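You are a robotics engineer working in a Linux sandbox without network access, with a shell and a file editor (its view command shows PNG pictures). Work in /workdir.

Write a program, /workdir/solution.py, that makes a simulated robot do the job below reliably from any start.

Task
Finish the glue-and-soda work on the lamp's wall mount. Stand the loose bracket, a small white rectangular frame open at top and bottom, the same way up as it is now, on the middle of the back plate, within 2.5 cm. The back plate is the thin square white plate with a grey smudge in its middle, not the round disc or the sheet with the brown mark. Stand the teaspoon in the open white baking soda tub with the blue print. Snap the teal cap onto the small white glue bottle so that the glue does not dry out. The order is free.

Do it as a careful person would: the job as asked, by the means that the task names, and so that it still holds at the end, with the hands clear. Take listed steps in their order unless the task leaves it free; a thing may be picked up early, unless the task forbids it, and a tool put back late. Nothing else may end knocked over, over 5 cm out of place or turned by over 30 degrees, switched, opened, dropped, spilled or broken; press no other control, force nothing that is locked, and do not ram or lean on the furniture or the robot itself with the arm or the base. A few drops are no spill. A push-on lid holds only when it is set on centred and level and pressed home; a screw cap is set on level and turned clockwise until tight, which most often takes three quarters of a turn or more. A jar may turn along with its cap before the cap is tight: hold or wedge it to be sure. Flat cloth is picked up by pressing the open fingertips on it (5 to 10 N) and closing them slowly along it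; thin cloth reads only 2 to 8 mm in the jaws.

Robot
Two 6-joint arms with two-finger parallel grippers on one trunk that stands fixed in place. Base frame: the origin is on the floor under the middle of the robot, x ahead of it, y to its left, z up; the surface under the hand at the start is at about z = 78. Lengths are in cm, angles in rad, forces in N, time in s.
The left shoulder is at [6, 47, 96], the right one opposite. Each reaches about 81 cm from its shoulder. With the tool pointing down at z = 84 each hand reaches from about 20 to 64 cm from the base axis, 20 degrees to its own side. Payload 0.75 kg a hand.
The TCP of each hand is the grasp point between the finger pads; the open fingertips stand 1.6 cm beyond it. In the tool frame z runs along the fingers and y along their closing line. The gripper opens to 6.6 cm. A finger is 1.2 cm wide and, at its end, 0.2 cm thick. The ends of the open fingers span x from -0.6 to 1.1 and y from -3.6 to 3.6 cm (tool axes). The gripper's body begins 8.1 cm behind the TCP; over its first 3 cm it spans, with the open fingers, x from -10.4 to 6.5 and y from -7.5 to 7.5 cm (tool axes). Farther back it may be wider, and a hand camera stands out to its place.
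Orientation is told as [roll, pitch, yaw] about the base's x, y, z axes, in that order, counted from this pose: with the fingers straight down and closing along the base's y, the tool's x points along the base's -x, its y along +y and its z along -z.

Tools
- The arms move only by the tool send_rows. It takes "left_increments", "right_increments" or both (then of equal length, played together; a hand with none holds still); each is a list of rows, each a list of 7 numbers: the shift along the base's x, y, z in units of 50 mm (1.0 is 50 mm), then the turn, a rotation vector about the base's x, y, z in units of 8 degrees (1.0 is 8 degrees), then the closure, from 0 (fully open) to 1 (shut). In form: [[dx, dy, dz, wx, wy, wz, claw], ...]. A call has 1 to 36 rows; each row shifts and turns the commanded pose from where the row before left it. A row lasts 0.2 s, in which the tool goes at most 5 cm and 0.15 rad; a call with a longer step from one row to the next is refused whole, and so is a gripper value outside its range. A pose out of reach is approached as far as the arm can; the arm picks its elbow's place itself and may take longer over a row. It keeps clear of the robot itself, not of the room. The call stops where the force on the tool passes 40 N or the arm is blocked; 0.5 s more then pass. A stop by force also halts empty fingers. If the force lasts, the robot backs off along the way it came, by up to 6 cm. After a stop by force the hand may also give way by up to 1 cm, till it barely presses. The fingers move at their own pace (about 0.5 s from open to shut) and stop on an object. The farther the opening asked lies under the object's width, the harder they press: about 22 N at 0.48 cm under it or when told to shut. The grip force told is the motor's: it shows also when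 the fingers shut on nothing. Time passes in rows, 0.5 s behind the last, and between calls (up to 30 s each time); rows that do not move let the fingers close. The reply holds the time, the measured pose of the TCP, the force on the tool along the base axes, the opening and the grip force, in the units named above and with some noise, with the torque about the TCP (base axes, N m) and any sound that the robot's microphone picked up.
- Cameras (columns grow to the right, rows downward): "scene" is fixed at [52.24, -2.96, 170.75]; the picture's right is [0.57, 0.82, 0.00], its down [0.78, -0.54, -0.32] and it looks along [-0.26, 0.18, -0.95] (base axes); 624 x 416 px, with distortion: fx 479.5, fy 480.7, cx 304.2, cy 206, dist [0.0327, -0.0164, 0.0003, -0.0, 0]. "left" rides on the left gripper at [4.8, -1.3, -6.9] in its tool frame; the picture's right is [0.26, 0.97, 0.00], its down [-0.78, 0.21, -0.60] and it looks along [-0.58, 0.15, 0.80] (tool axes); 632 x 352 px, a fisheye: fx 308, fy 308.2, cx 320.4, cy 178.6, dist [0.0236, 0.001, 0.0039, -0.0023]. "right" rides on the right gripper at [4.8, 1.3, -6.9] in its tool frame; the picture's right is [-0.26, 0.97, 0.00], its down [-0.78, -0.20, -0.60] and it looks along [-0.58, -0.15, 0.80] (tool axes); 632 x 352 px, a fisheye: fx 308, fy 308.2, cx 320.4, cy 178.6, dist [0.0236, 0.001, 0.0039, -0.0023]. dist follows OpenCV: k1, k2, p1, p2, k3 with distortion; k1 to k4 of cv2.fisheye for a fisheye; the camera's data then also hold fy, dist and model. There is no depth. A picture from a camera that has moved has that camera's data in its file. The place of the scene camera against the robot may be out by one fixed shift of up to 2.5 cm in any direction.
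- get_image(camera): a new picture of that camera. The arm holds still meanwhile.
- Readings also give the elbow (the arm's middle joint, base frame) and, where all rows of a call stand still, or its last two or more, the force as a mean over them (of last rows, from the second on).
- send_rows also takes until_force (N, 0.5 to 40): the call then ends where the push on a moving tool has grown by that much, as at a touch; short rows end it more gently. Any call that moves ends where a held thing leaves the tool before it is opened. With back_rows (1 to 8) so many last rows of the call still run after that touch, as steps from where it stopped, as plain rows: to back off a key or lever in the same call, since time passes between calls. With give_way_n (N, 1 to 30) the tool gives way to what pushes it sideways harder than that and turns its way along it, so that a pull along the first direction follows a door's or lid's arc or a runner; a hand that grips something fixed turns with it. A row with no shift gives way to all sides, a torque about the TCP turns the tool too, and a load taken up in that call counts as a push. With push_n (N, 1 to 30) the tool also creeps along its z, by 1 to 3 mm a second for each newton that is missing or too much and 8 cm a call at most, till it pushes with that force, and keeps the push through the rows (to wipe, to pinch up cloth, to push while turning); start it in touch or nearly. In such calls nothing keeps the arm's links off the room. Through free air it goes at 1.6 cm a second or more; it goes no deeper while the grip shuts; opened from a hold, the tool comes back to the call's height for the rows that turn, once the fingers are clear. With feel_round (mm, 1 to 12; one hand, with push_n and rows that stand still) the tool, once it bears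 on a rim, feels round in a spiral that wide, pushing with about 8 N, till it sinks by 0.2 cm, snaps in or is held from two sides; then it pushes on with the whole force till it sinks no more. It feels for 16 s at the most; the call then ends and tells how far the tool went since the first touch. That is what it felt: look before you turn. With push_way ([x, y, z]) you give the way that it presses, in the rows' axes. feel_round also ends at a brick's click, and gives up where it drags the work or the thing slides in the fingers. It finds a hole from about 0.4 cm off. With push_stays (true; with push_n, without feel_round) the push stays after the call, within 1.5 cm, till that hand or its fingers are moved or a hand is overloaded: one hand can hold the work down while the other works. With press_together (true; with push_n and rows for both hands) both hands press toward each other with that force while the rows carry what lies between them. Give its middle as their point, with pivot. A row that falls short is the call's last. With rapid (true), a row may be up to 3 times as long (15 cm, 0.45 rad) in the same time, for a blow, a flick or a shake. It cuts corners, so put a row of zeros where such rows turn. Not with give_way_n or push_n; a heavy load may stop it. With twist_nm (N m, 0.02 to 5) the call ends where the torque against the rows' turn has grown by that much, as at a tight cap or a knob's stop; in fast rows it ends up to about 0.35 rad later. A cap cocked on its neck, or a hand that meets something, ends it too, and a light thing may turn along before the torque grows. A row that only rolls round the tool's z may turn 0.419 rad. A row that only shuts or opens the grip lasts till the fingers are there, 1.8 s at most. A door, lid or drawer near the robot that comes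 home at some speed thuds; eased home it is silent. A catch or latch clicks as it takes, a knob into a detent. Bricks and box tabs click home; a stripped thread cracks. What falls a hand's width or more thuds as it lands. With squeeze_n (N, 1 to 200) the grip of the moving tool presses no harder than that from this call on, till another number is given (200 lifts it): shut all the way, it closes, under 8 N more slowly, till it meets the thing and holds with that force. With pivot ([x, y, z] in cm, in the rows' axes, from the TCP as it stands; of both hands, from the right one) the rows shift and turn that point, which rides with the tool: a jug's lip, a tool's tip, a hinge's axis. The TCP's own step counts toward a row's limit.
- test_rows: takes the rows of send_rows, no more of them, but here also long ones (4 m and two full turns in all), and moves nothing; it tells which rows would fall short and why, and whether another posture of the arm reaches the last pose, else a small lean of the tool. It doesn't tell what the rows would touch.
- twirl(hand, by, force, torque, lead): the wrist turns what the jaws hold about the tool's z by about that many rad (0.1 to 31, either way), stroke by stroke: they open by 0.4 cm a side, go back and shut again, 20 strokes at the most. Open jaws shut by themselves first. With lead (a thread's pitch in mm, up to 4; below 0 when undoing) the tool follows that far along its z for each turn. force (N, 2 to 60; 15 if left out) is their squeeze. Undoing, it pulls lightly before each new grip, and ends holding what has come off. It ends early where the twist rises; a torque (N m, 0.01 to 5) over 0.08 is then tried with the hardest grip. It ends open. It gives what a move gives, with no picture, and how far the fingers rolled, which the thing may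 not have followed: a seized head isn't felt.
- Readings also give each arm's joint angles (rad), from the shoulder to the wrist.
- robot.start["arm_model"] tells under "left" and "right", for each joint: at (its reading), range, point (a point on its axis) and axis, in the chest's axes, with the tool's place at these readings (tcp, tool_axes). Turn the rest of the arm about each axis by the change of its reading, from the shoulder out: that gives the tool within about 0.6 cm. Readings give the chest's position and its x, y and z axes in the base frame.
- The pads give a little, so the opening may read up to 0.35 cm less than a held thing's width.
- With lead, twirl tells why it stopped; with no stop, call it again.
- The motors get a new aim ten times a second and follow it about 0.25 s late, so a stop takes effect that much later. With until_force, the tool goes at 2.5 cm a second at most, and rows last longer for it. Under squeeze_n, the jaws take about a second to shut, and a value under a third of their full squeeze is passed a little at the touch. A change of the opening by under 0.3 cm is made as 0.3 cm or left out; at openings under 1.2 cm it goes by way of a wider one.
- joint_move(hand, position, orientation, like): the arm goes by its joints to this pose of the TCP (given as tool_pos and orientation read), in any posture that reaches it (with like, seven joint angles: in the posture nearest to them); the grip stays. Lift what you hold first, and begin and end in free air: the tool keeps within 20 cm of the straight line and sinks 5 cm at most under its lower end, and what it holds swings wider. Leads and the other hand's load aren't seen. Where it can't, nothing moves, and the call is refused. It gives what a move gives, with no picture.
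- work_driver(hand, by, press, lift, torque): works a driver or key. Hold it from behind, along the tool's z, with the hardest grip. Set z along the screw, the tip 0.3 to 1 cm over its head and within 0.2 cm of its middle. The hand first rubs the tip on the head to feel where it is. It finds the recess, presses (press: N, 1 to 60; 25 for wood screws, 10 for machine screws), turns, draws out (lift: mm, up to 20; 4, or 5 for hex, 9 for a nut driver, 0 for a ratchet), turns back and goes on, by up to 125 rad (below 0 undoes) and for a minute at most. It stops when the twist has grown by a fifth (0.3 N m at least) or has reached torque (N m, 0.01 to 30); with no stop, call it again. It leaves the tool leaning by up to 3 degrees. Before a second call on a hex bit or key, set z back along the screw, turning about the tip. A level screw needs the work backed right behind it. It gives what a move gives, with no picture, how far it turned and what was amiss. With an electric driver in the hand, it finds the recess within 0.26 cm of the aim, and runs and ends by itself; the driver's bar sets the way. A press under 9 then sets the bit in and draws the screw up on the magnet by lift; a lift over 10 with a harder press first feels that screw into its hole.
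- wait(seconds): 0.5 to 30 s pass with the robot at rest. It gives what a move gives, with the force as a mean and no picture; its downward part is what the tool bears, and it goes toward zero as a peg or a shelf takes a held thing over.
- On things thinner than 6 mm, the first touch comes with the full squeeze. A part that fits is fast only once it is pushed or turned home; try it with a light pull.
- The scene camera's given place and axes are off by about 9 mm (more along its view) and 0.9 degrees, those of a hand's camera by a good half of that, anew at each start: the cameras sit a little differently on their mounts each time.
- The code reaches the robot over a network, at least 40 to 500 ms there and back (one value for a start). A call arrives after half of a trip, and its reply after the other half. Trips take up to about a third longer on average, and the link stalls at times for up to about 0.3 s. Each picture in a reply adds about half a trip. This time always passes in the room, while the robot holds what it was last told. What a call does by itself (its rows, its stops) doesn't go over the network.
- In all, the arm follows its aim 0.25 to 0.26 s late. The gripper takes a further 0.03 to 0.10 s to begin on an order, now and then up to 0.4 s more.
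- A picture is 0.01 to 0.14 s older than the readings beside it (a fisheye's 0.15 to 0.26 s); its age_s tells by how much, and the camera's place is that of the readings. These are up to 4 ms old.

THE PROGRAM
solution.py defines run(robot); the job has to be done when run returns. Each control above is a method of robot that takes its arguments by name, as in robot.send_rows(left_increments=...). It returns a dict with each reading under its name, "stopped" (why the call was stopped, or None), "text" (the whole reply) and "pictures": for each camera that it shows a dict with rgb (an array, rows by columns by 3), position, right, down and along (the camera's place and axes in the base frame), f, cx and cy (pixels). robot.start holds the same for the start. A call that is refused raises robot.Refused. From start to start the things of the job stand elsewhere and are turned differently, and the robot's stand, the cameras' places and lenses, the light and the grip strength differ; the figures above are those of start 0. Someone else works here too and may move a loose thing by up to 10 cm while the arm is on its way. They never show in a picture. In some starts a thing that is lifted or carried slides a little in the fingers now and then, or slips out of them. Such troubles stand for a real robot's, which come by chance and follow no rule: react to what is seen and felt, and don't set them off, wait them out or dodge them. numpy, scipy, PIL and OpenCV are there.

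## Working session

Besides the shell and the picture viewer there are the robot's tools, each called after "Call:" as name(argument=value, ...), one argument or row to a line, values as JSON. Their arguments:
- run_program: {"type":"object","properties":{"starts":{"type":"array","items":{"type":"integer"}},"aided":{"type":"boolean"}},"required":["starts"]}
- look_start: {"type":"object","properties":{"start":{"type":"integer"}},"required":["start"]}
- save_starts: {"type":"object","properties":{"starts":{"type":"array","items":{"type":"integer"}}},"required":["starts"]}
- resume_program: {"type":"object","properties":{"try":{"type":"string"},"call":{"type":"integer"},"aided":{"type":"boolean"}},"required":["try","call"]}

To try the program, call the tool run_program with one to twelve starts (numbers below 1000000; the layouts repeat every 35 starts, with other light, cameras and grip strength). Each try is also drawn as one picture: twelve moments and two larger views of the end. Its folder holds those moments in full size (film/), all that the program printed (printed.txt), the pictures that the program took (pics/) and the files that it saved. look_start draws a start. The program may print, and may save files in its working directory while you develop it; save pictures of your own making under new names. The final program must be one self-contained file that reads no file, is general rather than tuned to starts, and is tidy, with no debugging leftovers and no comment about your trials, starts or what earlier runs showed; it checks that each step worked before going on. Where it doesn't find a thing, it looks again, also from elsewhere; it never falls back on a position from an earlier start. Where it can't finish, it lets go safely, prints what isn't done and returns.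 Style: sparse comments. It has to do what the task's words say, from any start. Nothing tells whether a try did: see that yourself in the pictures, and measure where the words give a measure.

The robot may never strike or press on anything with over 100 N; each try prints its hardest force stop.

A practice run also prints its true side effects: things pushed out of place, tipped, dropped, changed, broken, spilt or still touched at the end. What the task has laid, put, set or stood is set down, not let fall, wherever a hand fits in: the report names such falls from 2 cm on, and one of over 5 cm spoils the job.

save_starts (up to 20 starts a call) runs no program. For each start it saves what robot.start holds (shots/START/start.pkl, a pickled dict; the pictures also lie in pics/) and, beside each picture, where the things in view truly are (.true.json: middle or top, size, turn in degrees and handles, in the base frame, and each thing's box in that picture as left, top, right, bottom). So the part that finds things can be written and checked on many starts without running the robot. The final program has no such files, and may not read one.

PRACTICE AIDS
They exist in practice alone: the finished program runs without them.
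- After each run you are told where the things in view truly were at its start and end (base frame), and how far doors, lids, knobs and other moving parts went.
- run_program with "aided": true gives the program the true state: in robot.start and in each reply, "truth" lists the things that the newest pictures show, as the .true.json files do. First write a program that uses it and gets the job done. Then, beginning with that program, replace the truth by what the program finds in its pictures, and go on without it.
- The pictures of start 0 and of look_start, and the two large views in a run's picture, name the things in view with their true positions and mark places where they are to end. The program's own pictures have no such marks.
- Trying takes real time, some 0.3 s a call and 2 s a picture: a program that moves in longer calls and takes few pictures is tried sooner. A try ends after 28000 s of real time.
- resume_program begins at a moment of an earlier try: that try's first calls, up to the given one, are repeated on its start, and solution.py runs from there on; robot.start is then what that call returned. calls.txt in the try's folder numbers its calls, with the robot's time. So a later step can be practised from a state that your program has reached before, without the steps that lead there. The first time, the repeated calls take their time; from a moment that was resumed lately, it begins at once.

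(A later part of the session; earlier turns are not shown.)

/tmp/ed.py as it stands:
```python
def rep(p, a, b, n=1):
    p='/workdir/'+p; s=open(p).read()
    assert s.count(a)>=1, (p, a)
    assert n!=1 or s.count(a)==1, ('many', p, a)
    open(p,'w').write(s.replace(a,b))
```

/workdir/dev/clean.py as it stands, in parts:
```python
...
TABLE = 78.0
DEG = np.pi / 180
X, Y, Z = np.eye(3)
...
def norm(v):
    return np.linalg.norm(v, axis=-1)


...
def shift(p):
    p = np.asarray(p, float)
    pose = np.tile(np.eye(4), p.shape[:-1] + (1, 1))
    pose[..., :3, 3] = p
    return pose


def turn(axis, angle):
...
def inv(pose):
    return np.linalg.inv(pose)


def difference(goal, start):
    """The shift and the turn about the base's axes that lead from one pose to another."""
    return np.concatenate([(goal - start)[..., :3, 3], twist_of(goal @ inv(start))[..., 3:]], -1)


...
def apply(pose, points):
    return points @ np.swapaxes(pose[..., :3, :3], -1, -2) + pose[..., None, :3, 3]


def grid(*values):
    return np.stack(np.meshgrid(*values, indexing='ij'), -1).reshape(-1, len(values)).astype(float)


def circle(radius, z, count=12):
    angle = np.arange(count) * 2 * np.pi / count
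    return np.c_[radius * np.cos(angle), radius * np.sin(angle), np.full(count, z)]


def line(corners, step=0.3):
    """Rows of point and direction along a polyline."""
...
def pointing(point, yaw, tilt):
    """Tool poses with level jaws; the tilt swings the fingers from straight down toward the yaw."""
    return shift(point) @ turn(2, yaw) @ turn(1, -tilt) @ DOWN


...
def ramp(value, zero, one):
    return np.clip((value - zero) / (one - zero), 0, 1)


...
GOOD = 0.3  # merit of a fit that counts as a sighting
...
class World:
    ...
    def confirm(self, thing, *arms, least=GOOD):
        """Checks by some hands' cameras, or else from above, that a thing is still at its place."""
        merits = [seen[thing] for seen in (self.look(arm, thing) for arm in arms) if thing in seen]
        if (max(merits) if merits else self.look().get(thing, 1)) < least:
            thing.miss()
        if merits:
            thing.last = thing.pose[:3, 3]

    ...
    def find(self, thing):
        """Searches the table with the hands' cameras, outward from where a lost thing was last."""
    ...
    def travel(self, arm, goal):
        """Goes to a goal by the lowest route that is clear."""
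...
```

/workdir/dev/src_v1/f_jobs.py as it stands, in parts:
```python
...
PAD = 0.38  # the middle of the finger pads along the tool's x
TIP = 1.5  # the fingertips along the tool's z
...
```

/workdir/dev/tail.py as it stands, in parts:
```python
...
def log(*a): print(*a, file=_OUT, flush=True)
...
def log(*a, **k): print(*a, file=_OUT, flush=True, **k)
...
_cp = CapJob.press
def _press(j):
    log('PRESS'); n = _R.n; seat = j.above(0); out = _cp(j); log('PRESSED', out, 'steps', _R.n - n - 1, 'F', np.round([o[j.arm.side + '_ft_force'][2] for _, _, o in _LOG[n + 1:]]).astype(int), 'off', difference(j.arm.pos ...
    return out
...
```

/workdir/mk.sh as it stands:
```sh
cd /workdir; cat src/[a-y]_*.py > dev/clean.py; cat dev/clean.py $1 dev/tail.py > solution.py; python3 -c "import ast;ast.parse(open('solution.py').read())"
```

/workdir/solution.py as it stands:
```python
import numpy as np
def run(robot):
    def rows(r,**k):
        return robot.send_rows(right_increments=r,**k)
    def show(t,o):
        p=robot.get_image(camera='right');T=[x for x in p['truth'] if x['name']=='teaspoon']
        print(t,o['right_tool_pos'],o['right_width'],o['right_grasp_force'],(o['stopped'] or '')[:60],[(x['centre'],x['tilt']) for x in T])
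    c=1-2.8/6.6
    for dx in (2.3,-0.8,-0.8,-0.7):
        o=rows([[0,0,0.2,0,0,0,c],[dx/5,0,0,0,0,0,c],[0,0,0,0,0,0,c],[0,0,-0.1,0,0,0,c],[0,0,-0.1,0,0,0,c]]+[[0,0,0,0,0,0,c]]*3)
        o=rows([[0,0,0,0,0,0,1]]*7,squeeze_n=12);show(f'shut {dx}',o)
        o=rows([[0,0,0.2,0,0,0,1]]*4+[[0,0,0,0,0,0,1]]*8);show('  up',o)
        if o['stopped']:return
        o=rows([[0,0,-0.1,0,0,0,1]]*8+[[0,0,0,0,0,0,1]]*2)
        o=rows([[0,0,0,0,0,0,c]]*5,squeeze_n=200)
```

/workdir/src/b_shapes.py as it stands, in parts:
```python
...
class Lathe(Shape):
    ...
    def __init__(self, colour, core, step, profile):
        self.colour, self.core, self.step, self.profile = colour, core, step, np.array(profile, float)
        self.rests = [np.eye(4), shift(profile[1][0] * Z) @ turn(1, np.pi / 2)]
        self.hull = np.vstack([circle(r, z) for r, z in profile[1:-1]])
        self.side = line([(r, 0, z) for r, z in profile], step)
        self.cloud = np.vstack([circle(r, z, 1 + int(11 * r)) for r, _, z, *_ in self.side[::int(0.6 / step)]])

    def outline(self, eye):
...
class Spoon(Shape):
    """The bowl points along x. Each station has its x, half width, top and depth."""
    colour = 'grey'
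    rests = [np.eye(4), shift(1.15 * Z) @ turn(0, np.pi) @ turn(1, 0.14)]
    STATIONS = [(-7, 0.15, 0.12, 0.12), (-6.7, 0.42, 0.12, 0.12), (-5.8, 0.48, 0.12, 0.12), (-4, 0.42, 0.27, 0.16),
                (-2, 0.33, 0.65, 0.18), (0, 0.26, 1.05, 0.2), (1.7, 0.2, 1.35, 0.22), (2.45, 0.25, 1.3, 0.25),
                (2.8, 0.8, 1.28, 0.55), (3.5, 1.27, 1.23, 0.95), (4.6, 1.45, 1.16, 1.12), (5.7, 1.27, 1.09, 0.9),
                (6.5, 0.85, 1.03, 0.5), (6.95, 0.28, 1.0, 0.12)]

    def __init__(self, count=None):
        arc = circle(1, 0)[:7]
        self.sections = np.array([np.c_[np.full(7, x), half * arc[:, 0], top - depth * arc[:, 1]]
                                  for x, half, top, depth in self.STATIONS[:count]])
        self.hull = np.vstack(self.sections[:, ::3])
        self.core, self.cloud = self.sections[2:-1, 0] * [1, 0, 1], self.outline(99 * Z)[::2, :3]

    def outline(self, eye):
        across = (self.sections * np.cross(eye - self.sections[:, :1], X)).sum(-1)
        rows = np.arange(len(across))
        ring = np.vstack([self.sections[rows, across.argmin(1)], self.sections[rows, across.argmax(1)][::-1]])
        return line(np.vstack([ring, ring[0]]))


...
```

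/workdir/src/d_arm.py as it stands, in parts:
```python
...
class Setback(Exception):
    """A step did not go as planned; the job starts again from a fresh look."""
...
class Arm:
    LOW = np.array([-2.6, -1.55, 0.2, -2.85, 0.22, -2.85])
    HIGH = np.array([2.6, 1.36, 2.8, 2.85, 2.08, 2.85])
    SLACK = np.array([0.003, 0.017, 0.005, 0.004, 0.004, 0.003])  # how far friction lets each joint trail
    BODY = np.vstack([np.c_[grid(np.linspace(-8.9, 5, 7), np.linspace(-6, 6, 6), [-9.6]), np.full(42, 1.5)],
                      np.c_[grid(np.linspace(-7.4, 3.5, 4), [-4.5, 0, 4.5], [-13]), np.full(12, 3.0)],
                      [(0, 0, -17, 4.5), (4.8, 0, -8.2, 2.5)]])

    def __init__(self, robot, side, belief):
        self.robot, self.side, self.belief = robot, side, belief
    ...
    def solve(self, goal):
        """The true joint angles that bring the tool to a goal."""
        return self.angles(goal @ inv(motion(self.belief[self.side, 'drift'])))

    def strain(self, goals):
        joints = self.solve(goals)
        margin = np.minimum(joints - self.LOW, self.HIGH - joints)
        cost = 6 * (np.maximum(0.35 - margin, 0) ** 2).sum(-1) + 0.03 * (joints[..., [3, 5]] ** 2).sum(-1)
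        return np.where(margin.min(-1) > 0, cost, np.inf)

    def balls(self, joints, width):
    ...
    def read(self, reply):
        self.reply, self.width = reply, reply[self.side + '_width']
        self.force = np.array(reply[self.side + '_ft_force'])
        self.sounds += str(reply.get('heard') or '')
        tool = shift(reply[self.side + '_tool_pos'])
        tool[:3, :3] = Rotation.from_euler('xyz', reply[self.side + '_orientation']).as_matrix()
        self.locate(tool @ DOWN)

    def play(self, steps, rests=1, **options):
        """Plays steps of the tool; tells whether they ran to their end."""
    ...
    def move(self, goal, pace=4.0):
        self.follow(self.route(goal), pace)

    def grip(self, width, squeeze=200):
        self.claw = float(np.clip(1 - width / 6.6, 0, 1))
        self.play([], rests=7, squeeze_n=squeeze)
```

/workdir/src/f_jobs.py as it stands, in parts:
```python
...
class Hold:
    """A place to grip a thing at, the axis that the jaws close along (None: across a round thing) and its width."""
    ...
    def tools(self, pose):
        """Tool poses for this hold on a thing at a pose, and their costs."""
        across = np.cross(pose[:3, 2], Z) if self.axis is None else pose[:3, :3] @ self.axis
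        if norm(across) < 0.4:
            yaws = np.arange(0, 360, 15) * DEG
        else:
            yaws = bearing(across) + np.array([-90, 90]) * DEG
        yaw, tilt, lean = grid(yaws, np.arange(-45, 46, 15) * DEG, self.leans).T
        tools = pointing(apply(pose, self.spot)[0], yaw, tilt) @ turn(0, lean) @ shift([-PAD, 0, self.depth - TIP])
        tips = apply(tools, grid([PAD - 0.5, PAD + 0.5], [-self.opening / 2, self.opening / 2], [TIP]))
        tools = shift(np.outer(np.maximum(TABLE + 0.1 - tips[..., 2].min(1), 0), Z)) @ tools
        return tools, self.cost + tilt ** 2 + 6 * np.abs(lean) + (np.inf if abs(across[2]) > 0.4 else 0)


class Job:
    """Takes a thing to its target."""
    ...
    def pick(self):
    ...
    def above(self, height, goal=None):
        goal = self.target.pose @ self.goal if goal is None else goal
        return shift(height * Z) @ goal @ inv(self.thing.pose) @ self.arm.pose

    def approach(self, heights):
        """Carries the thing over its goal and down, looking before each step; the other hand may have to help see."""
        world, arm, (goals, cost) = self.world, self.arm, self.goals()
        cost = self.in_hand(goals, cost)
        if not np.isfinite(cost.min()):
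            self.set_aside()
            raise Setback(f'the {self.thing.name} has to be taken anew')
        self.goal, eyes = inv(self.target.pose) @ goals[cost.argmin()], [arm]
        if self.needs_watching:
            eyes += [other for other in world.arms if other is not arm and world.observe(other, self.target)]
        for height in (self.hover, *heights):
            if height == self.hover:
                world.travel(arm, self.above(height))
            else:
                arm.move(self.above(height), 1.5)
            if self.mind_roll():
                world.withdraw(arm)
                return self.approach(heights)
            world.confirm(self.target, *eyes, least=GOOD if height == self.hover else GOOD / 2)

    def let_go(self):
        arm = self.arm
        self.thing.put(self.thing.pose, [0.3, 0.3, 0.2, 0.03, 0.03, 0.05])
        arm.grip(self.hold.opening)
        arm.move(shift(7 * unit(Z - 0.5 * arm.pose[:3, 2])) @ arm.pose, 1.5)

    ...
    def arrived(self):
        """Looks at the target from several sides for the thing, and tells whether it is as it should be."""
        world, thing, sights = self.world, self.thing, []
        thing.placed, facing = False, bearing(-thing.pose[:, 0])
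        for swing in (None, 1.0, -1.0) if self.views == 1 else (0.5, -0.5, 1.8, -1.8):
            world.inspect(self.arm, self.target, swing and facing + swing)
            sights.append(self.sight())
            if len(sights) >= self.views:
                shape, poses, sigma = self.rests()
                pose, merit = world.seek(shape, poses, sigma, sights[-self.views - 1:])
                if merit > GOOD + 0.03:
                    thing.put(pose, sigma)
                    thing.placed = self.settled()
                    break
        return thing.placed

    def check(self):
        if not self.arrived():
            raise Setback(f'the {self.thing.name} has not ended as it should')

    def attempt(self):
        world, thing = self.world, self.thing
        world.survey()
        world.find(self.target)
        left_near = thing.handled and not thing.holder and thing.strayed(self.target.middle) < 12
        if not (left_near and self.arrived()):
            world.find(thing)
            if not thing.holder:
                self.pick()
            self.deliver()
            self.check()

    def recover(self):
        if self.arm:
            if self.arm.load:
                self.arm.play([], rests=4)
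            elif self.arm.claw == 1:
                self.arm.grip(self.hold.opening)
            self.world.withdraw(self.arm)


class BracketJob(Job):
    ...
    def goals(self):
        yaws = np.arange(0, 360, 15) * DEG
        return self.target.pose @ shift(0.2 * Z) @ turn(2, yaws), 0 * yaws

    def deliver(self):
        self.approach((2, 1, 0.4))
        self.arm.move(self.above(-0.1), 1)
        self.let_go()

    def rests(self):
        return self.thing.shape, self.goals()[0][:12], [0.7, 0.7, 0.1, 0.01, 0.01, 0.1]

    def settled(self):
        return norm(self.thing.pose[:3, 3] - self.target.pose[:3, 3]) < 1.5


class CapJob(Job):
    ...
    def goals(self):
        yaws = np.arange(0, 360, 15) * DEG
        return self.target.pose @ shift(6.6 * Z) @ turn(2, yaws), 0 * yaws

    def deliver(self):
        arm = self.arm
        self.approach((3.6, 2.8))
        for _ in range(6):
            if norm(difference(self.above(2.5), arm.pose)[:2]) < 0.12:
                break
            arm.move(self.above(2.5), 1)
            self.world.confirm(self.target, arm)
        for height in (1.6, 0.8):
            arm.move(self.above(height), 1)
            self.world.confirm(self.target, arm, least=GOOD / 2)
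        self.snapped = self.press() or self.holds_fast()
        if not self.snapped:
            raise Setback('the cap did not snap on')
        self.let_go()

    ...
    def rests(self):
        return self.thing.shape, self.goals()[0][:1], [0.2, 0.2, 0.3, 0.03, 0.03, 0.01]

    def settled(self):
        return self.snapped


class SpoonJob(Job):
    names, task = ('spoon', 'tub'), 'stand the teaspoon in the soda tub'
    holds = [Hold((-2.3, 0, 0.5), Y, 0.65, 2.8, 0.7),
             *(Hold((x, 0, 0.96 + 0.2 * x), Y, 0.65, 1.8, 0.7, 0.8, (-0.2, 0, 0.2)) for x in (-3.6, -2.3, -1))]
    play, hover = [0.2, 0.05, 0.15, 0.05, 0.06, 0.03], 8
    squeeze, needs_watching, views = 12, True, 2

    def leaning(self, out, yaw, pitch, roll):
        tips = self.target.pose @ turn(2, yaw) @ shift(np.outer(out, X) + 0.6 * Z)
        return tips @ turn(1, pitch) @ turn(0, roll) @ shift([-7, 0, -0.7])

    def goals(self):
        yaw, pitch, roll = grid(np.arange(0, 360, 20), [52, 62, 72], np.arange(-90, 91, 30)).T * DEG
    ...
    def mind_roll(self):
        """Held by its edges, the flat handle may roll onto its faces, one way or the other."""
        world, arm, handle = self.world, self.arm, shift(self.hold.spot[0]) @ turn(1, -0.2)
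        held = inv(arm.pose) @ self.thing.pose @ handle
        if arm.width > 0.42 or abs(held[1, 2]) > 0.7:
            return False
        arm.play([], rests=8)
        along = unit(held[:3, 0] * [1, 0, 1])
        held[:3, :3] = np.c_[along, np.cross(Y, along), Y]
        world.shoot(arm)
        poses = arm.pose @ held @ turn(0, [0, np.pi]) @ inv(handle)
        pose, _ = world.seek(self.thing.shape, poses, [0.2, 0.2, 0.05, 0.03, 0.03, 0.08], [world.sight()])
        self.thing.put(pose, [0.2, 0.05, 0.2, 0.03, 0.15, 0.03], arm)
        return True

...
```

View /tmp/a.png

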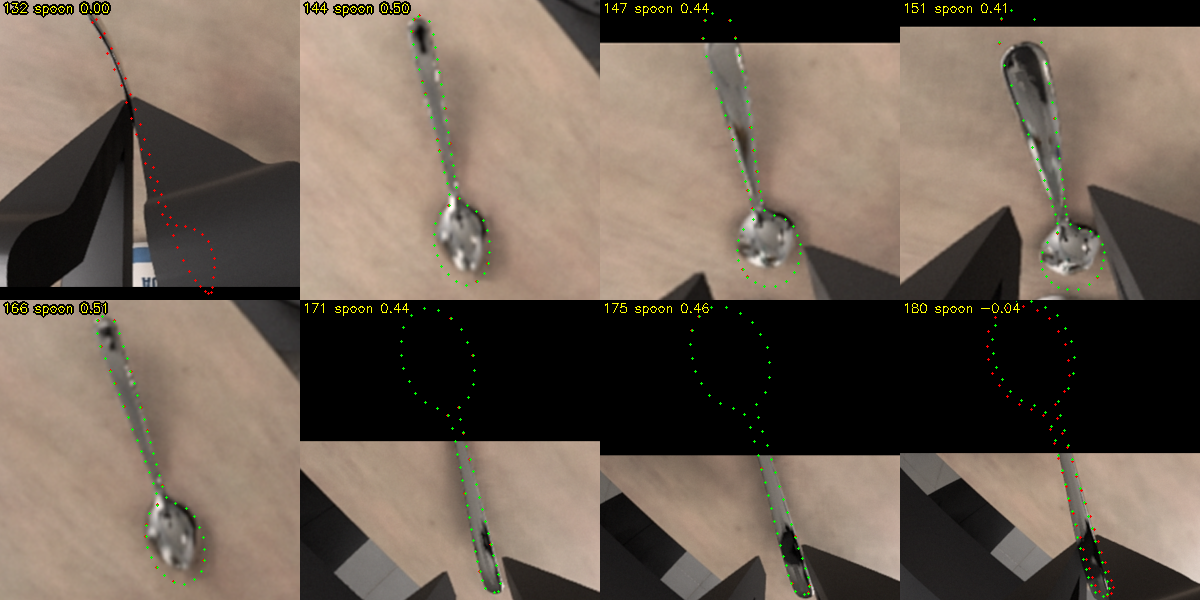

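```bash
cd /workdir && python3 - <<'E'
import sys; sys.path.insert(0,'/tmp')
from ed import rep
rep('src/b_shapes.py','shift(1.15 * Z) @ turn(0, np.pi) @ turn(1, 0.14)','shift(1.46 * Z) @ turn(0, np.pi) @ turn(1, -0.067)')
rep('src/f_jobs.py','''        yaw, tilt, lean = grid(yaws, np.arange(-45, 46, 15) * DEG, self.leans).T
        tools = pointing(apply(pose, self.spot)[0], yaw, tilt) @ turn(0, lean) @ shift([-PAD, 0, self.depth - TIP])
        tips = apply(tools, grid([PAD - 0.5, PAD + 0.5], [-self.opening / 2, self.opening / 2], [TIP]))
        tools = shift(np.outer(np.maximum(TABLE + 0.1 - tips[..., 2].min(1), 0), Z)) @ tools
        return tools, self.cost + tilt ** 2 + 6 * np.abs(lean) + (np.inf if abs(across[2]) > 0.4 else 0)
''','''        yaw, tilt, lean = grid(yaws, np.arange(-45, 46, 15) * DEG, self.leans).T
        spot = apply(pose, self.spot)[0]
        tools = pointing(spot, yaw, tilt) @ turn(0, lean) @ shift([-PAD, 0, self.depth - TIP])
        tips = apply(tools, grid([PAD - 0.5, PAD + 0.5], [-self.opening / 2, self.opening / 2], [TIP]))
        low = ramp(spot[2] - TABLE, 0.85, 0.25)  # a low spot needs the fingertips right on the table
        tools = shift(np.outer(np.maximum(TABLE - 0.25 * low - tips[..., 2].min(1), 0), Z)) @ tools
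        return tools, self.cost + 3 * low + tilt ** 2 + 6 * np.abs(lean) + (np.inf if abs(across[2]) > 0.4 else 0)
''')
rep('src/f_jobs.py','''    holds = [Hold((-2.3, 0, 0.5), Y, 0.65, 2.8, 0.7),
             *(Hold((x, 0, 0.96 + 0.2 * x), Y, 0.65, 1.8, 0.7, 0.8, (-0.2, 0, 0.2)) for x in (-3.6, -2.3, -1))]
''','''    holds = [*(Hold((x, 0, 0.96 + 0.2 * x), Y, 0.55, 2.8, 1.0) for x in (-2, -0.5)),
             *(Hold((x, 0, 0.96 + 0.2 * x), Y, 0.55, 1.8, 1.0, 0.8, (-0.2, 0, 0.2)) for x in (-3.5, -2, -0.5, 0.8))]
''')
rep('src/f_jobs.py','arm.width > 0.42','arm.width > 0.33')
rep('src/d_arm.py','LOW = np.array([-2.6, -1.55, 0.2,','LOW = np.array([-2.6, -1.55, 0.55,')
rep('src/d_arm.py','''        cost = 6 * (np.maximum(0.35 - margin, 0) ** 2).sum(-1) + 0.03 * (joints[..., [3, 5]] ** 2).sum(-1)
''','''        cost = 6 * (np.maximum(0.35 - margin, 0) ** 2).sum(-1) + 0.03 * (joints[..., [3, 5]] ** 2).sum(-1)
        cost += 2 * ramp(joints[..., 2], 1, 0.55) ** 2  # in a stretched arm, friction reads as a large force
''')
s=open('src/f_jobs.py').read()
a=s.index("        self.snapped = self.press() or");b=s.index("    def rests(self):\n        return self.thing.shape, self.goals()[0][:1]")
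s=s[:a]+'''        self.press(self.above(0))
        self.let_go()

    def press(self, seat):
        """Bears down step by step, holding the line, until the cap snaps; then takes the load off again."""
        arm = self.arm
        start, sent, arm.sounds = arm.pose, np.zeros(6), ''
        for _ in range(20):
            step = difference(seat, arm.pose)
            sunk, step[2] = step[2], -0.35
            ended = arm.play(step, rests=2)
            sent = sent + step if ended else difference(arm.pose, start)
            if 'snap' in arm.sounds or not ended or arm.force[2] > 36 or sunk > 0.7:
                break
        arm.play([(difference(arm.pose, start) - sent) / 4] * 4)
        self.snapped = self.snapped or 'snap' in arm.sounds

    def mend(self):
        """A cap that slid in the grip before it snapped is pressed home with the shut fingertips."""
        world, arm, bottle = self.world, self.arm, self.target
        yaw, tilt = grid(np.arange(0, 360, 15), [-15, 0, 15]).T * DEG
        tools = pointing(apply(bottle.pose, 9.5 * Z[None])[0], yaw, tilt)
        tools = tools @ shift(np.outer(0.3 * np.sign(tilt) - PAD, X) - TIP * Z)
        cost = world.cost(arm, tools, 0, [self.thing]) + 8 * tilt ** 2 + 0.03 * norm(arm.solve(tools) - arm.joints) ** 2
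        touch = inv(bottle.pose) @ tools[cost.argmin()]
        world.travel(arm, shift(5 * Z) @ bottle.pose @ touch)
        for height in (2.5, 1.2, 0.5):
            world.confirm(bottle, arm, least=GOOD / 2)
            arm.move(shift(height * Z) @ bottle.pose @ touch, 1.5)
        arm.grip(0)
        for height in (0.5, 0.3):
            arm.move(shift(height * Z) @ bottle.pose @ touch, 1)
        self.press(bottle.pose @ touch)
        arm.move(shift(6 * Z) @ arm.pose, 1.5)
        self.check()

'''+s[b:]
open('src/f_jobs.py','w').write(s)
rep('src/f_jobs.py','''        if not (left_near and self.arrived()):
            world.find(thing)
            if not thing.holder:
                self.pick()
            self.deliver()
            self.check()
''','''        if not (left_near and self.arrived()):
            self.carry()
        elif not thing.placed:
            self.mend()

    def carry(self):
        self.world.find(self.thing)
        if not self.thing.holder:
            self.pick()
        self.deliver()
        self.check()

    def mend(self):
        self.carry()
''')
rep('src/f_jobs.py','''        """Looks at the target from several sides for the thing, and tells whether it is as it should be."""''','''        """Looks at the target from several sides and tells whether the thing is there."""''')
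rep('src/f_jobs.py','''                    thing.placed = self.settled()
                    break
        return thing.placed

    def check(self):
        if not self.arrived():
''','''                    thing.placed = self.settled()
                    return True
        return False

    def check(self):
        self.arrived()
        if not self.thing.placed:
''')
rep('dev/tail.py','''def _press(j):
    log('PRESS'); n = _R.n; seat = j.above(0); out = _cp(j); log('PRESSED', out,''','''def _press(j, seat):
    log('PRESS'); n = _R.n; out = _cp(j, seat); log('PRESSED', j.snapped,''')
E
sh mk.sh; cat dev/t_plan.py
```

```text
exec(open('/workdir/dev/lib.py').read())
class Fake:pass
for s in (map(int,sys.argv[1:]) if len(sys.argv)>1 else range(35)):
    R=Fake();R.start=pickle.load(open(f'shots/{s}/start.pkl','rb'));W=World(R);T=truth(s);o=f'{s:2d}'
    for t in W.things.values():t.put(tpose(t.name,T[NAMES[t.name]]),np.zeros(6))
    for K in (BracketJob,CapJob,SpoonJob):
        j=K(W);t0=time.time()
        try:
          for leg in range(3):
            a,h,g=j.plan();p=j.thing.pose@g;G,c=j.goals();c=j.endings(a,h,g,a.solve(p),G,c);k=c.argmin();e=G[k]@g
            if not np.isfinite(c[k]):
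                S,c=j.stops();k=j.relay(S,j.endings(a,h,g,a.solve(p),S,c));o+=f' | {a.side[0]} relay {S[k][:2,3]} {time.time()-t0:.0f}s';j.thing.put(S[k],np.zeros(6));continue
            see=a.sees((shift(j.hover*Z)@e)[None],apply(j.target.pose,j.target.shape.hull),h.width)[0]
            if K is SpoonJob or leg or j.holds.index(h):o+=f' | {j.thing.name[:3]} {a.side[0]} h{j.holds.index(h)}{np.arccos(-p[2,2])/DEG:3.0f}>{np.arccos(-e[2,2])/DEG:2.0f} g{min(9,W.gaps(a,a.solve(p)[None],h.opening,[j.thing])[0][0]):.1f}/{min(9,W.gaps(a,a.solve(e)[None],h.opening,[j.thing])[0][0]):.1f} c{c[k]:.1f} v{see:.1f}'+(f" {'+-'[int(g[0,0]<0)]}x p{np.arcsin(-G[k][2,0])/DEG:.0f}" if K is SpoonJob else '')
            j.thing.put(e@inv(g),np.zeros(6));break
        except Setback as x:o+=' | '+str(x)
    print(o)
```

```bash
cd /workdir && python3 - <<'E'
import sys; sys.path.insert(0,'/tmp')
from ed import rep
rep('src/f_jobs.py','shift(np.outer(0.3 * np.sign(tilt) - PAD, X) - TIP * Z)','shift(-np.outer(PAD + 0.4 * np.sign(tilt), X) - TIP * Z)')
rep('src/f_jobs.py','''        touch = inv(bottle.pose) @ tools[cost.argmin()]
''','''        if not np.isfinite(cost.min()):
            raise Setback('the cap is out of reach')
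        touch = inv(bottle.pose) @ tools[cost.argmin()]
''')
rep('src/f_jobs.py','for height in (2.5, 1.2, 0.5):','for height in (3, 1.8, 1.2):')
rep('src/f_jobs.py','for height in (0.5, 0.3):','for height in (0.7, 0.3):')
rep('dev/t_plan.py',"c{c[k]:.1f} v{see:.1f}'","c{c[k]:.1f} b{a.solve(p)[2]:.1f}/{a.solve(shift(j.hover*Z)@e)[2]:.1f}'")
E
sh mk.sh; time python3 dev/t_plan.py
```

```text
 0 | spo r h0  0>72 g7.1/1.5 c2.2 b1.7/1.1 -x p72
 1 | spo r h0  0>72 g5.8/1.5 c1.6 b1.1/1.2 -x p72
 2 | spo r h0  0>72 g5.1/1.5 c1.7 b1.2/1.1 -x p72
 3 | spo r h0 30>42 g3.6/1.4 c1.4 b1.6/1.0 +x p72
 4 | bra l h1  0> 0 g3.1/2.6 c0.0 b1.5/1.5 | spo r h0 15>57 g6.8/1.5 c2.2 b1.3/0.8 +x p72
 5 | spo r h0  0>72 g2.6/1.5 c1.7 b2.0/1.2 -x p72
 6 | spo r h0 30>42 g3.6/1.4 c1.5 b1.3/0.9 +x p72
 7 | spo r h0 15>57 g2.2/1.5 c1.6 b1.6/1.0 +x p72
 8 | spo r h0  0>72 g3.3/1.5 c1.9 b1.8/1.0 -x p72
 9 | spo r h0 15>57 g6.8/1.5 c1.6 b1.7/1.1 +x p72
10 | spo r h0 15>87 g5.7/0.8 c4.2 b1.0/1.3 +x p72
11 | spo r h0 15>57 g6.8/1.5 c1.6 b1.5/1.1 +x p72
12 | spo r h0  0>72 g7.1/1.5 c1.7 b1.7/1.2 -x p72
13 | spo r h0  0>72 g6.2/1.5 c2.2 b1.2/1.0 +x p72
14 | spo r h0 15>76 g6.5/1.0 c4.3 b0.9/0.9 +x p72
15 | spo r h0  0>72 g6.9/1.5 c1.8 b1.8/1.0 -x p72
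16 | spo r h0  0>72 g7.1/1.5 c1.6 b2.1/1.3 -x p72
17 | bra l h1 30>30 g1.4/2.5 c0.3 b1.4/2.0 | spo r h0 15>57 g3.2/1.5 c1.6 b1.4/1.0 +x p72
18 | spo r h0 30>42 g3.6/1.4 c1.4 b1.4/1.0 +x p72
19 | spo r h0  0>72 g6.4/1.5 c1.7 b1.8/1.3 -x p72
20 | spo r h0  0>72 g6.2/1.5 c1.7 b1.5/1.0 -x p72
21 | spo r h0  0>74 g3.2/1.4 c3.6 b1.4/0.8 +x p72
22 | spo r h0  0>72 g3.0/1.5 c1.9 b1.9/1.2 -x p72
23 | spo r h0 15>57 g6.8/1.5 c1.6 b1.9/1.2 +x p72
24 | spo r h0  0>72 g2.0/1.5 c1.6 b1.8/1.4 -x p72
25 | spo r h0 15>57 g5.7/1.5 c1.5 b1.6/1.1 -x p72
26 | spo r h0 15>57 g5.7/1.5 c1.5 b1.6/1.0 -x p72
27 | spo r h0 15>67 g5.7/1.1 c6.0 b1.5/0.7 -x p72
28 | spo r h3 11>72 g1.4/1.6 c1.8 b0.9/1.1 +x p72
29 | spo r h0  0>72 g2.8/1.5 c1.9 b0.9/1.0 -x p72
30 | spo r h0  0>72 g5.2/1.5 c1.9 b1.1/1.1 +x p72
31 | spo r h0 15>57 g1.5/1.5 c1.5 b1.0/1.0 -x p72
32 | spo r h0 15>57 g6.8/1.5 c2.0 b0.8/0.8 +x p72
33 | spo r h0  0>72 g7.1/1.5 c1.7 b1.9/1.2 -x p72
34 | spo l h2 46>59 g0.6/1.7 c2.2 b1.0/0.9 -x p62
real	1m38.521s
user	1m35.266s
sys	0m0.213s
```

```bash
cd /workdir && python3 - <<'E'
import sys; sys.path.insert(0,'/tmp')
from ed import rep
rep('src/b_shapes.py','''        self.cloud = np.vstack([circle(r, z, 1 + int(11 * r)) for r, _, z, *_ in self.side[::int(0.6 / step)]])
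''','''        wall = line([(r, 0, z) for r, z in profile[1:-1]], 0.5)[:, [0, 2]]
        self.cloud = np.vstack([circle(r, z, 1 + int(11 * r)) for r, z in [*wall, profile[-2]]])
''')
E
sh mk.sh; (python3 dev/t_plan.py $(seq 0 17) > /tmp/p1.txt &  python3 dev/t_plan.py $(seq 18 34) > /tmp/p2.txt; wait); cat /tmp/p1.txt /tmp/p2.txt | sed -E 's/\| bra[^|]*//'
```

```text
 0 | spo r h1 15>57 g6.9/1.6 c1.9 b1.9/0.9 +x p72
 1 | spo r h1 30>42 g1.6/1.9 c1.0 b1.2/1.0 -x p72
 2 | spo r h1 15>47 g4.1/1.1 c2.1 b1.1/1.1 -x p62
 3 | spo r h1 30>42 g3.7/1.9 c0.9 b1.6/1.0 +x p72
 4 | spo r h1 30>45 g3.7/1.4 c2.6 b1.3/0.7 +x p72
 5 | spo r h1 30>42 g3.7/1.9 c1.0 b2.2/0.9 +x p72
 6 | spo r h1 30>42 g3.7/1.9 c1.0 b1.4/0.9 +x p72
 7 | spo r h1 30>42 g1.7/1.9 c1.0 b1.6/0.9 +x p72
 8 | spo r h1 15>57 g6.9/1.6 c1.9 b2.0/0.9 +x p72
 9 | spo r h1 30>42 g3.7/1.9 c0.9 b1.6/1.2 +x p72
10 | spo r h1  0>62 g7.1/1.1 c2.6 b0.8/1.1 +x p62
11 | spo r h1 30>42 g3.7/1.9 c0.9 b1.3/1.1 +x p72
12 | spo r h1 15>47 g5.9/1.1 c2.1 b1.8/0.9 -x p62
13 | spo r h1 15>57 g4.3/1.6 c1.8 b1.0/0.9 +x p72
14 | spo r h0 15>76 g6.5/1.0 c4.3 b0.9/0.9 +x p72
15 | spo r h1 15>57 g4.7/1.6 c1.9 b2.0/0.8 +x p72
16 | spo r h1 30>42 g3.7/1.9 c1.1 b2.0/1.4 +x p72
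17 | spo r h1 30>42 g2.7/1.9 c0.9 b1.4/1.0 +x p72
18 | spo r h1 30>42 g3.7/1.9 c0.9 b1.5/1.0 +x p72
19 | spo r h1 15>47 g5.9/1.1 c2.0 b1.9/1.2 -x p62
20 | spo r h1 30>42 g3.7/1.9 c1.0 b1.8/1.0 +x p72
21 | spo r h0 15>67 g2.8/1.5 c3.1 b1.3/0.8 +x p72
22 | spo r h1 15>47 g2.4/1.1 c2.4 b1.9/0.9 -x p62
23 | spo r h1 30>42 g3.7/1.9 c0.9 b1.8/1.0 +x p72
24 | spo r h1 15>57 g1.2/1.6 c1.5 b1.9/1.0 +x p72
25 | spo r h1 30>42 g3.7/1.9 c1.0 b1.8/1.2 +x p72
26 | spo r h1 30>42 g3.7/1.9 c0.9 b1.7/1.0 +x p72
27 | spo r h0 15>67 g5.7/1.1 c6.1 b1.5/0.7 -x p72
28 | spo r h4 11>63 g1.3/0.8 c3.1 b1.0/1.1 +x p62
29 | spo r h1  0>62 g2.6/1.1 c2.9 b0.9/0.9 +x p62
30 | spo r h1 15>57 g6.7/1.6 c1.5 b0.9/1.0 +x p72
31 | spo r h1 15>57 g1.2/1.6 c1.4 b1.0/1.0 +x p72
32 | spo r h1 15>57 g5.9/1.4 c1.9 b0.9/0.9 +x p72
33 | spo r h1 15>57 g2.9/1.6 c1.5 b1.8/1.1 +x p72
34 | spo l h2 46>59 g0.5/1.7 c2.1 b1.0/0.9 -x p62
```

```bash
cd /workdir && cat > dev/x_nopress.py <<'E'

_p0 = CapJob.press
def _np(j, seat):
    if j.thing.holder: j.arm.move(j.above(0.2), 1)
    else: _p0(j, seat)
CapJob.press = _np
E
sh mk.sh dev/x_nopress.py
```

```text
(no output)
```

Call:
run_program(
  starts=[14,15,19,20,24,27,28,34],
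  aided=true,
)

```text
start 14: the program ran to its end; ended at 271 s after 179 calls; force stops 0; side effects: none; picture: runs/014_start14/film.png
truly, at the start (base frame, cm): bracket box middle [31.5, 30.6, 80.0], turned -90.0 degrees; back plate middle [43.1, 38.5, 78.1], turned -25.0 degrees; teaspoon middle [49.0, -17.5, 78.7], turned -65.0 degrees; soda tub middle [60.4, 3.6, 81.5], turned 98.0 degrees; instant glue bottle middle [35.6, 0.6, 82.3], turned -128.0 degrees; glue cap middle [33.0, 10.0, 79.4], turned -90.0 degrees; pipe lamp body middle [60.8, 26.0, 83.6], turned -114.0 degrees; marked pipe middle [57.0, 53.0, 84.8], turned -90.0 degrees; small powder cup middle [62.3, 12.8, 79.6], turned -90.0 degrees
truly, at the end (base frame, cm): bracket box middle [43.1, 38.5, 80.2], turned -99.0 degrees; back plate middle [43.1, 38.5, 78.1], turned -25.0 degrees; teaspoon middle [58.6, 5.5, 83.7], turned -43.0 degrees; soda tub middle [60.4, 3.6, 81.5], turned 98.0 degrees; instant glue bottle middle [35.6, 0.6, 82.3], turned -127.0 degrees; drawing compass middle [58.2, -63.5, 78.6], turned 0.0 degrees; pencil middle [58.7, -58.5, 78.4], turned 4.0 degrees; compass leg middle [59.6, -65.9, 78.6], turned to 12.0 degrees (shut 0.0, open 75.0); paper sheet middle [60.5, -40.0, 78.0], its own corners [[49.7, -25.3, 78.0], [50.3, -55.0, 78.0], [71.3, -54.7, 78.0], [70.7, -25.0, 78.0]], 100% lying open
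truly, parts that move: compass leg turns from 0 (shut) to 75 (open) degrees: 12 at the start, 12 to 12 on the way, 12 at the end; kitchen scale tare button slides from 0 (shut) to 2 (open) mm: -0 at the start, -0 to -0 on the way, -0 at the end; test lamp switch turns from -12 (shut) to 12 (open) degrees: -12 at the start, -12 to -12 on the way, -12 at the end
stand the bracket on the back plate: the bracket is not where it was expected
snap the cap onto the glue bottle: the cap has not ended as it should
done: stand the bracket on the back plate
done: snap the cap onto the glue bottle
done: stand the teaspoon in the soda tub

start 15: the program ran to its end; ended at 317 s after 164 calls; force stops 0; side effects: none; picture: runs/014_start15/film.png
truly, at the start (base frame, cm): bracket box middle [39.2, 3.8, 80.0], turned -90.0 degrees; back plate middle [37.9, 17.7, 78.1], turned 27.0 degrees; teaspoon middle [39.2, -26.8, 78.7], turned -1.0 degrees; soda tub middle [60.9, -6.5, 81.5], turned -115.0 degrees; instant glue bottle middle [27.2, -13.9, 82.3], turned -72.0 degrees; glue cap middle [33.0, 5.0, 79.4], turned -90.0 degrees; pipe lamp body middle [60.8, 21.0, 83.6], turned -114.0 degrees; small powder cup middle [62.3, 7.8, 79.6], turned -90.0 degrees; paper sheet middle [60.5, -45.0, 78.0], its own corners [[49.7, -30.3, 78.0], [50.3, -60.0, 78.0], [71.3, -59.7, 78.0], [70.7, -30.0, 78.0]], 100% lying open
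truly, at the end (base frame, cm): bracket box middle [38.0, 17.6, 80.2], turned -138.0 degrees; back plate middle [37.9, 17.7, 78.1], turned 27.0 degrees; teaspoon middle [62.3, -3.8, 83.9], turned -116.0 degrees; soda tub middle [60.9, -6.4, 81.5], turned -115.0 degrees; instant glue bottle middle [27.2, -13.8, 82.3], turned -72.0 degrees; marked pipe middle [57.0, 48.0, 84.8], turned -90.0 degrees; pipe cradle middle [57.0, 48.0, 79.8], turned -90.0 degrees; pencil middle [58.7, -63.5, 78.4], turned 4.0 degrees; drawing compass middle [58.2, -68.5, 78.6], turned 0.0 degrees; paper sheet middle [60.5, -45.0, 78.0], its own corners [[49.7, -30.3, 78.0], [50.3, -60.0, 78.0], [71.3, -59.7, 78.0], [70.7, -30.0, 78.0]], 100% lying open; glue cap middle [27.2, -13.8, 86.0], turned -28.0 degrees; compass leg middle [59.6, -70.9, 78.6], turned to 12.0 degrees (shut 0.0, open 75.0)
truly, parts that move: compass leg turns from 0 (shut) to 75 (open) degrees: 12 at the start, 12 to 12 on the way, 12 at the end; kitchen scale tare button slides from 0 (shut) to 2 (open) mm: -0 at the start, -0 to -0 on the way, -0 at the end
snap the cap onto the glue bottle: the cap has not ended as it should
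done: stand the bracket on the back plate
done: snap the cap onto the glue bottle
done: stand the teaspoon in the soda tub

start 19: the program ran to its end; ended at 331 s after 193 calls; force stops 0; side effects: none; picture: runs/014_start19/film.png
truly, at the start (base frame, cm): bracket box middle [46.3, 8.2, 80.0], turned -90.0 degrees; back plate middle [45.5, 25.6, 78.1], turned 90.0 degrees; teaspoon middle [34.5, -19.4, 78.7], turned 37.0 degrees; soda tub middle [48.8, -7.7, 81.5], turned -112.0 degrees; instant glue bottle middle [39.0, -2.4, 82.3], turned -70.0 degrees; glue cap middle [33.0, 0.0, 79.4], turned -90.0 degrees; pipe lamp body middle [60.8, 16.0, 83.6], turned -114.0 degrees
truly, at the end (base frame, cm): bracket box middle [45.4, 25.6, 80.2], turned -120.0 degrees; back plate middle [45.5, 25.6, 78.1], turned 89.0 degrees; teaspoon middle [48.5, -5.0, 83.7], turned -79.0 degrees; soda tub middle [48.8, -7.7, 81.5], turned -112.0 degrees; instant glue bottle middle [38.9, -2.3, 82.3], turned -69.0 degrees; marked pipe middle [57.0, 43.0, 84.8], turned -90.0 degrees; pipe cradle middle [57.0, 43.0, 79.8], turned -90.0 degrees; paper sheet middle [60.5, -50.0, 78.0], its own corners [[49.7, -35.3, 78.0], [50.3, -65.0, 78.0], [71.3, -64.7, 78.0], [70.7, -35.0, 78.0]], 100% lying open; pencil middle [58.7, -68.5, 78.4], turned 4.0 degrees; drawing compass middle [58.2, -73.5, 78.6], turned 0.0 degrees
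truly, parts that move: test lamp switch turns from -12 (shut) to 12 (open) degrees: -12 at the start, -12 to -12 on the way, -12 at the end
snap the cap onto the glue bottle: the bottle is not where it was expected
snap the cap onto the glue bottle: the cap has not ended as it should
stand the teaspoon in the soda tub: the spoon is not where it was expected
done: stand the bracket on the back plate
done: snap the cap onto the glue bottle
done: stand the teaspoon in the soda tub

start 20: the program ran to its end; ended at 285 s after 178 calls; force stops 0; side effects: none; picture: runs/014_start20/film.png
truly, at the start (base frame, cm): bracket box middle [43.8, 18.7, 80.0], turned -90.0 degrees; back plate middle [38.4, 28.8, 78.1], turned -149.0 degrees; teaspoon middle [39.8, -16.6, 78.7], turned 1.0 degrees; soda tub middle [57.4, -9.0, 81.5], turned 142.0 degrees; instant glue bottle middle [26.1, 0.9, 82.3], turned -50.0 degrees; glue cap middle [33.0, 5.0, 79.4], turned -90.0 degrees; pipe lamp body middle [60.8, 21.0, 83.6], turned -114.0 degrees; marked pipe middle [57.0, 48.0, 84.8], turned -90.0 degrees; small powder cup middle [62.3, 7.8, 79.6], turned -90.0 degrees; pipe cradle middle [57.0, 48.0, 79.8], turned -90.0 degrees
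truly, at the end (base frame, cm): bracket box middle [38.6, 28.7, 80.2], turned -89.0 degrees; back plate middle [38.4, 28.8, 78.1], turned -149.0 degrees; teaspoon middle [58.9, -6.5, 83.8], turned -121.0 degrees; soda tub middle [57.4, -8.9, 81.5], turned 142.0 degrees; instant glue bottle middle [26.1, 0.8, 82.3], turned -50.0 degrees; marked pipe middle [57.0, 48.0, 84.8], turned -90.0 degrees; pipe cradle middle [57.0, 48.0, 79.8], turned -90.0 degrees; top disc middle [55.0, 65.0, 78.1], turned -90.0 degrees; pencil middle [58.7, -63.5, 78.4], turned 4.0 degrees; drawing compass middle [58.2, -68.5, 78.6], turned 0.0 degrees; paper sheet middle [60.5, -45.0, 78.0], its own corners [[49.7, -30.3, 78.0], [50.3, -60.0, 78.0], [71.3, -59.7, 78.0], [70.7, -30.0, 78.0]], 100% lying open; compass leg middle [59.6, -70.9, 78.6], turned to 12.0 degrees (shut 0.0, open 75.0)
truly, parts that move: compass leg turns from 0 (shut) to 75 (open) degrees: 12 at the start, 12 to 12 on the way, 12 at the end; kitchen scale tare button slides from 0 (shut) to 2 (open) mm: -0 at the start, -0 to -0 on the way, -0 at the end
snap the cap onto the glue bottle: the cap has not ended as it should
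done: stand the bracket on the back plate
done: snap the cap onto the glue bottle
done: stand the teaspoon in the soda tub

start 24: the program ran to its end; ended at 349 s after 189 calls; force stops 0; side effects: none; picture: runs/014_start24/film.png
truly, at the start (base frame, cm): bracket box middle [33.1, 19.6, 80.0], turned -90.0 degrees; back plate middle [45.6, 14.4, 78.1], turned 26.0 degrees; teaspoon middle [37.2, -22.4, 78.7], turned 8.0 degrees; soda tub middle [48.8, -12.7, 81.5], turned -110.0 degrees; instant glue bottle middle [28.1, -14.5, 82.3], turned -63.0 degrees; glue cap middle [33.0, 0.0, 79.4], turned -90.0 degrees; pipe lamp body middle [60.8, 16.0, 83.6], turned -114.0 degrees; small powder cup middle [62.3, 2.8, 79.6], turned -90.0 degrees; marked pipe middle [57.0, 43.0, 84.8], turned -90.0 degrees
truly, at the end (base frame, cm): bracket box middle [45.6, 13.9, 80.2], turned -139.0 degrees; back plate middle [45.6, 14.4, 78.1], turned 26.0 degrees; teaspoon middle [48.3, -10.1, 83.7], turned -80.0 degrees; soda tub middle [48.8, -12.7, 81.5], turned -110.0 degrees; instant glue bottle middle [28.1, -14.4, 82.3], turned -63.0 degrees; marked pipe middle [57.0, 43.0, 84.8], turned -90.0 degrees; top disc middle [55.0, 60.0, 78.1], turned -90.0 degrees; pipe cradle middle [57.0, 43.0, 79.8], turned -90.0 degrees; paper sheet middle [60.5, -50.0, 78.0], its own corners [[49.7, -35.3, 78.0], [50.3, -65.0, 78.0], [71.3, -64.7, 78.0], [70.7, -35.0, 78.0]], 100% lying open; glue cap middle [28.1, -14.4, 86.0], turned 165.0 degrees; pencil middle [58.7, -68.5, 78.4], turned 4.0 degrees; drawing compass middle [58.2, -73.5, 78.6], turned 0.0 degrees
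snap the cap onto the glue bottle: the cap has not ended as it should
stand the teaspoon in the soda tub: the left arm was stopped: stopped in row 1 (right hand): the held thing left the tool; the commanded pose is now the measured one
stand the teaspoon in the soda tub: the spoon slipped out of the fingers
done: stand the bracket on the back plate
done: snap the cap onto the glue bottle
done: stand the teaspoon in the soda tub

start 27: the program ran to its end; ended at 379 s after 201 calls; force stops 0; side effects: none; picture: runs/014_start27/film.png
truly, at the start (base frame, cm): bracket box middle [41.5, 26.7, 80.0], turned -90.0 degrees; back plate middle [51.9, 28.2, 78.1], turned 6.0 degrees; teaspoon middle [47.5, -19.5, 78.7], turned 50.0 degrees; soda tub middle [51.1, 12.7, 81.5], turned -111.0 degrees; instant glue bottle middle [32.5, 12.5, 82.3], turned 82.0 degrees; glue cap middle [38.0, 10.0, 79.4], turned -90.0 degrees
truly, at the end (base frame, cm): bracket box middle [51.9, 28.1, 80.2], turned -113.0 degrees; back plate middle [51.9, 28.2, 78.1], turned 6.0 degrees; teaspoon middle [49.4, 14.8, 83.7], turned -55.0 degrees; soda tub middle [51.1, 12.7, 81.5], turned -111.0 degrees; instant glue bottle middle [32.5, 12.4, 82.3], turned 82.0 degrees; marked pipe middle [62.0, 53.0, 84.8], turned -90.0 degrees; pipe cradle middle [62.0, 53.0, 79.8], turned -90.0 degrees; drawing compass middle [63.1, -63.5, 78.6], turned 0.0 degrees; pencil middle [63.6, -58.5, 78.4], turned 4.0 degrees; glue cap middle [32.5, 12.4, 86.0], turned -80.0 degrees; top disc middle [60.0, 70.0, 78.1], turned -90.0 degrees
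truly, parts that move: test lamp switch turns from -12 (shut) to 12 (open) degrees: -12 at the start, -12 to -12 on the way, -12 at the end; compass leg turns from 0 (shut) to 75 (open) degrees: 12 at the start, 12 to 12 on the way, 12 at the end; kitchen scale tare button slides from 0 (shut) to 2 (open) mm: -0 at the start, -0 to -0 on the way, -0 at the end
snap the cap onto the glue bottle: the cap has not ended as it should
stand the teaspoon in the soda tub: the spoon is not where it was expected
stand the teaspoon in the soda tub: the spoon slipped out of the fingers
done: stand the bracket on the back plate
done: snap the cap onto the glue bottle
done: stand the teaspoon in the soda tub

start 28: the program ran to its end; ended at 297 s after 163 calls; force stops 0; side effects: none; picture: runs/014_start28/film.png
truly, at the start (base frame, cm): bracket box middle [33.4, 23.0, 80.0], turned -90.0 degrees; back plate middle [46.7, 7.1, 78.1], turned 164.0 degrees; teaspoon middle [51.9, -18.6, 78.7], turned -171.0 degrees; soda tub middle [49.8, -10.1, 81.5], turned -93.0 degrees; instant glue bottle middle [28.1, -14.9, 82.3], turned -53.0 degrees; glue cap middle [33.0, 5.0, 79.4], turned -90.0 degrees; pipe lamp body middle [60.8, 21.0, 83.6], turned -114.0 degrees
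truly, at the end (base frame, cm): bracket box middle [46.8, 7.0, 80.2], turned -15.0 degrees; back plate middle [46.7, 7.1, 78.1], turned 164.0 degrees; teaspoon middle [52.0, -11.9, 83.8], turned 144.0 degrees; soda tub middle [49.8, -10.1, 81.5], turned -93.0 degrees; instant glue bottle middle [28.0, -14.8, 82.3], turned -54.0 degrees; pencil middle [58.6, -63.5, 78.4], turned 4.0 degrees; drawing compass middle [58.1, -68.5, 78.6], turned 0.0 degrees; glue cap middle [28.0, -14.8, 86.0], turned -135.0 degrees; paper sheet middle [60.5, -45.0, 78.0], its own corners [[49.7, -30.3, 78.0], [50.2, -60.0, 78.0], [71.2, -59.7, 78.0], [70.7, -30.0, 78.0]], 100% lying open; compass leg middle [59.6, -70.9, 78.6], turned to 12.0 degrees (shut 0.0, open 75.0)
truly, parts that move: compass leg turns from 0 (shut) to 75 (open) degrees: 12 at the start, 12 to 12 on the way, 12 at the end; test lamp switch turns from -12 (shut) to 12 (open) degrees: -12 at the start, -12 to -12 on the way, -12 at the end; kitchen scale tare button slides from 0 (shut) to 2 (open) mm: -0 at the start, -0 to -0 on the way, -0 at the end
snap the cap onto the glue bottle: the cap has not ended as it should
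done: stand the bracket on the back plate
done: snap the cap onto the glue bottle
done: stand the teaspoon in the soda tub

start 34: the program ran to its end; ended at 327 s after 196 calls; force stops 0; side effects: none; picture: runs/014_start34/film.png
truly, at the start (base frame, cm): bracket box middle [33.5, 25.8, 80.0], turned -90.0 degrees; back plate middle [42.2, 15.1, 78.1], turned -163.0 degrees; teaspoon middle [43.8, -7.5, 78.7], turned -78.0 degrees; soda tub middle [63.8, 3.1, 81.5], turned 97.0 degrees; instant glue bottle middle [37.0, -0.7, 82.3], turned -158.0 degrees; glue cap middle [33.0, 10.0, 79.4], turned -90.0 degrees; pipe lamp body middle [60.8, 26.0, 83.6], turned -114.0 degrees; small powder cup middle [62.3, 12.8, 79.6], turned -90.0 degrees
truly, at the end (base frame, cm): bracket box middle [42.3, 15.1, 80.2], turned -148.0 degrees; back plate middle [42.2, 15.1, 78.1], turned -163.0 degrees; teaspoon middle [64.0, 5.9, 83.8], turned -94.0 degrees; soda tub middle [63.8, 3.1, 81.5], turned 97.0 degrees; instant glue bottle middle [37.0, -0.7, 82.3], turned -158.0 degrees; marked pipe middle [57.0, 53.0, 84.8], turned -90.0 degrees; pipe cradle middle [57.0, 53.0, 79.8], turned -90.0 degrees; drawing compass middle [58.2, -63.5, 78.6], turned 0.0 degrees; pencil middle [58.7, -58.5, 78.4], turned 4.0 degrees; top disc middle [55.0, 70.0, 78.1], turned -90.0 degrees; compass leg middle [59.6, -65.9, 78.6], turned to 12.0 degrees (shut 0.0, open 75.0); paper sheet middle [60.5, -40.0, 78.0], its own corners [[49.7, -25.3, 78.0], [50.3, -55.0, 78.0], [71.3, -54.7, 78.0], [70.7, -25.0, 78.0]], 100% lying open
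truly, parts that move: compass leg turns from 0 (shut) to 75 (open) degrees: 12 at the start, 12 to 12 on the way, 12 at the end; test lamp switch turns from -12 (shut) to 12 (open) degrees: -12 at the start, -12 to -12 on the way, -12 at the end
snap the cap onto the glue bottle: the cap has not ended as it should
stand the teaspoon in the soda tub: the spoon has to be taken anew
done: stand the bracket on the back plate
done: snap the cap onto the glue bottle
done: stand the teaspoon in the soda tub
```

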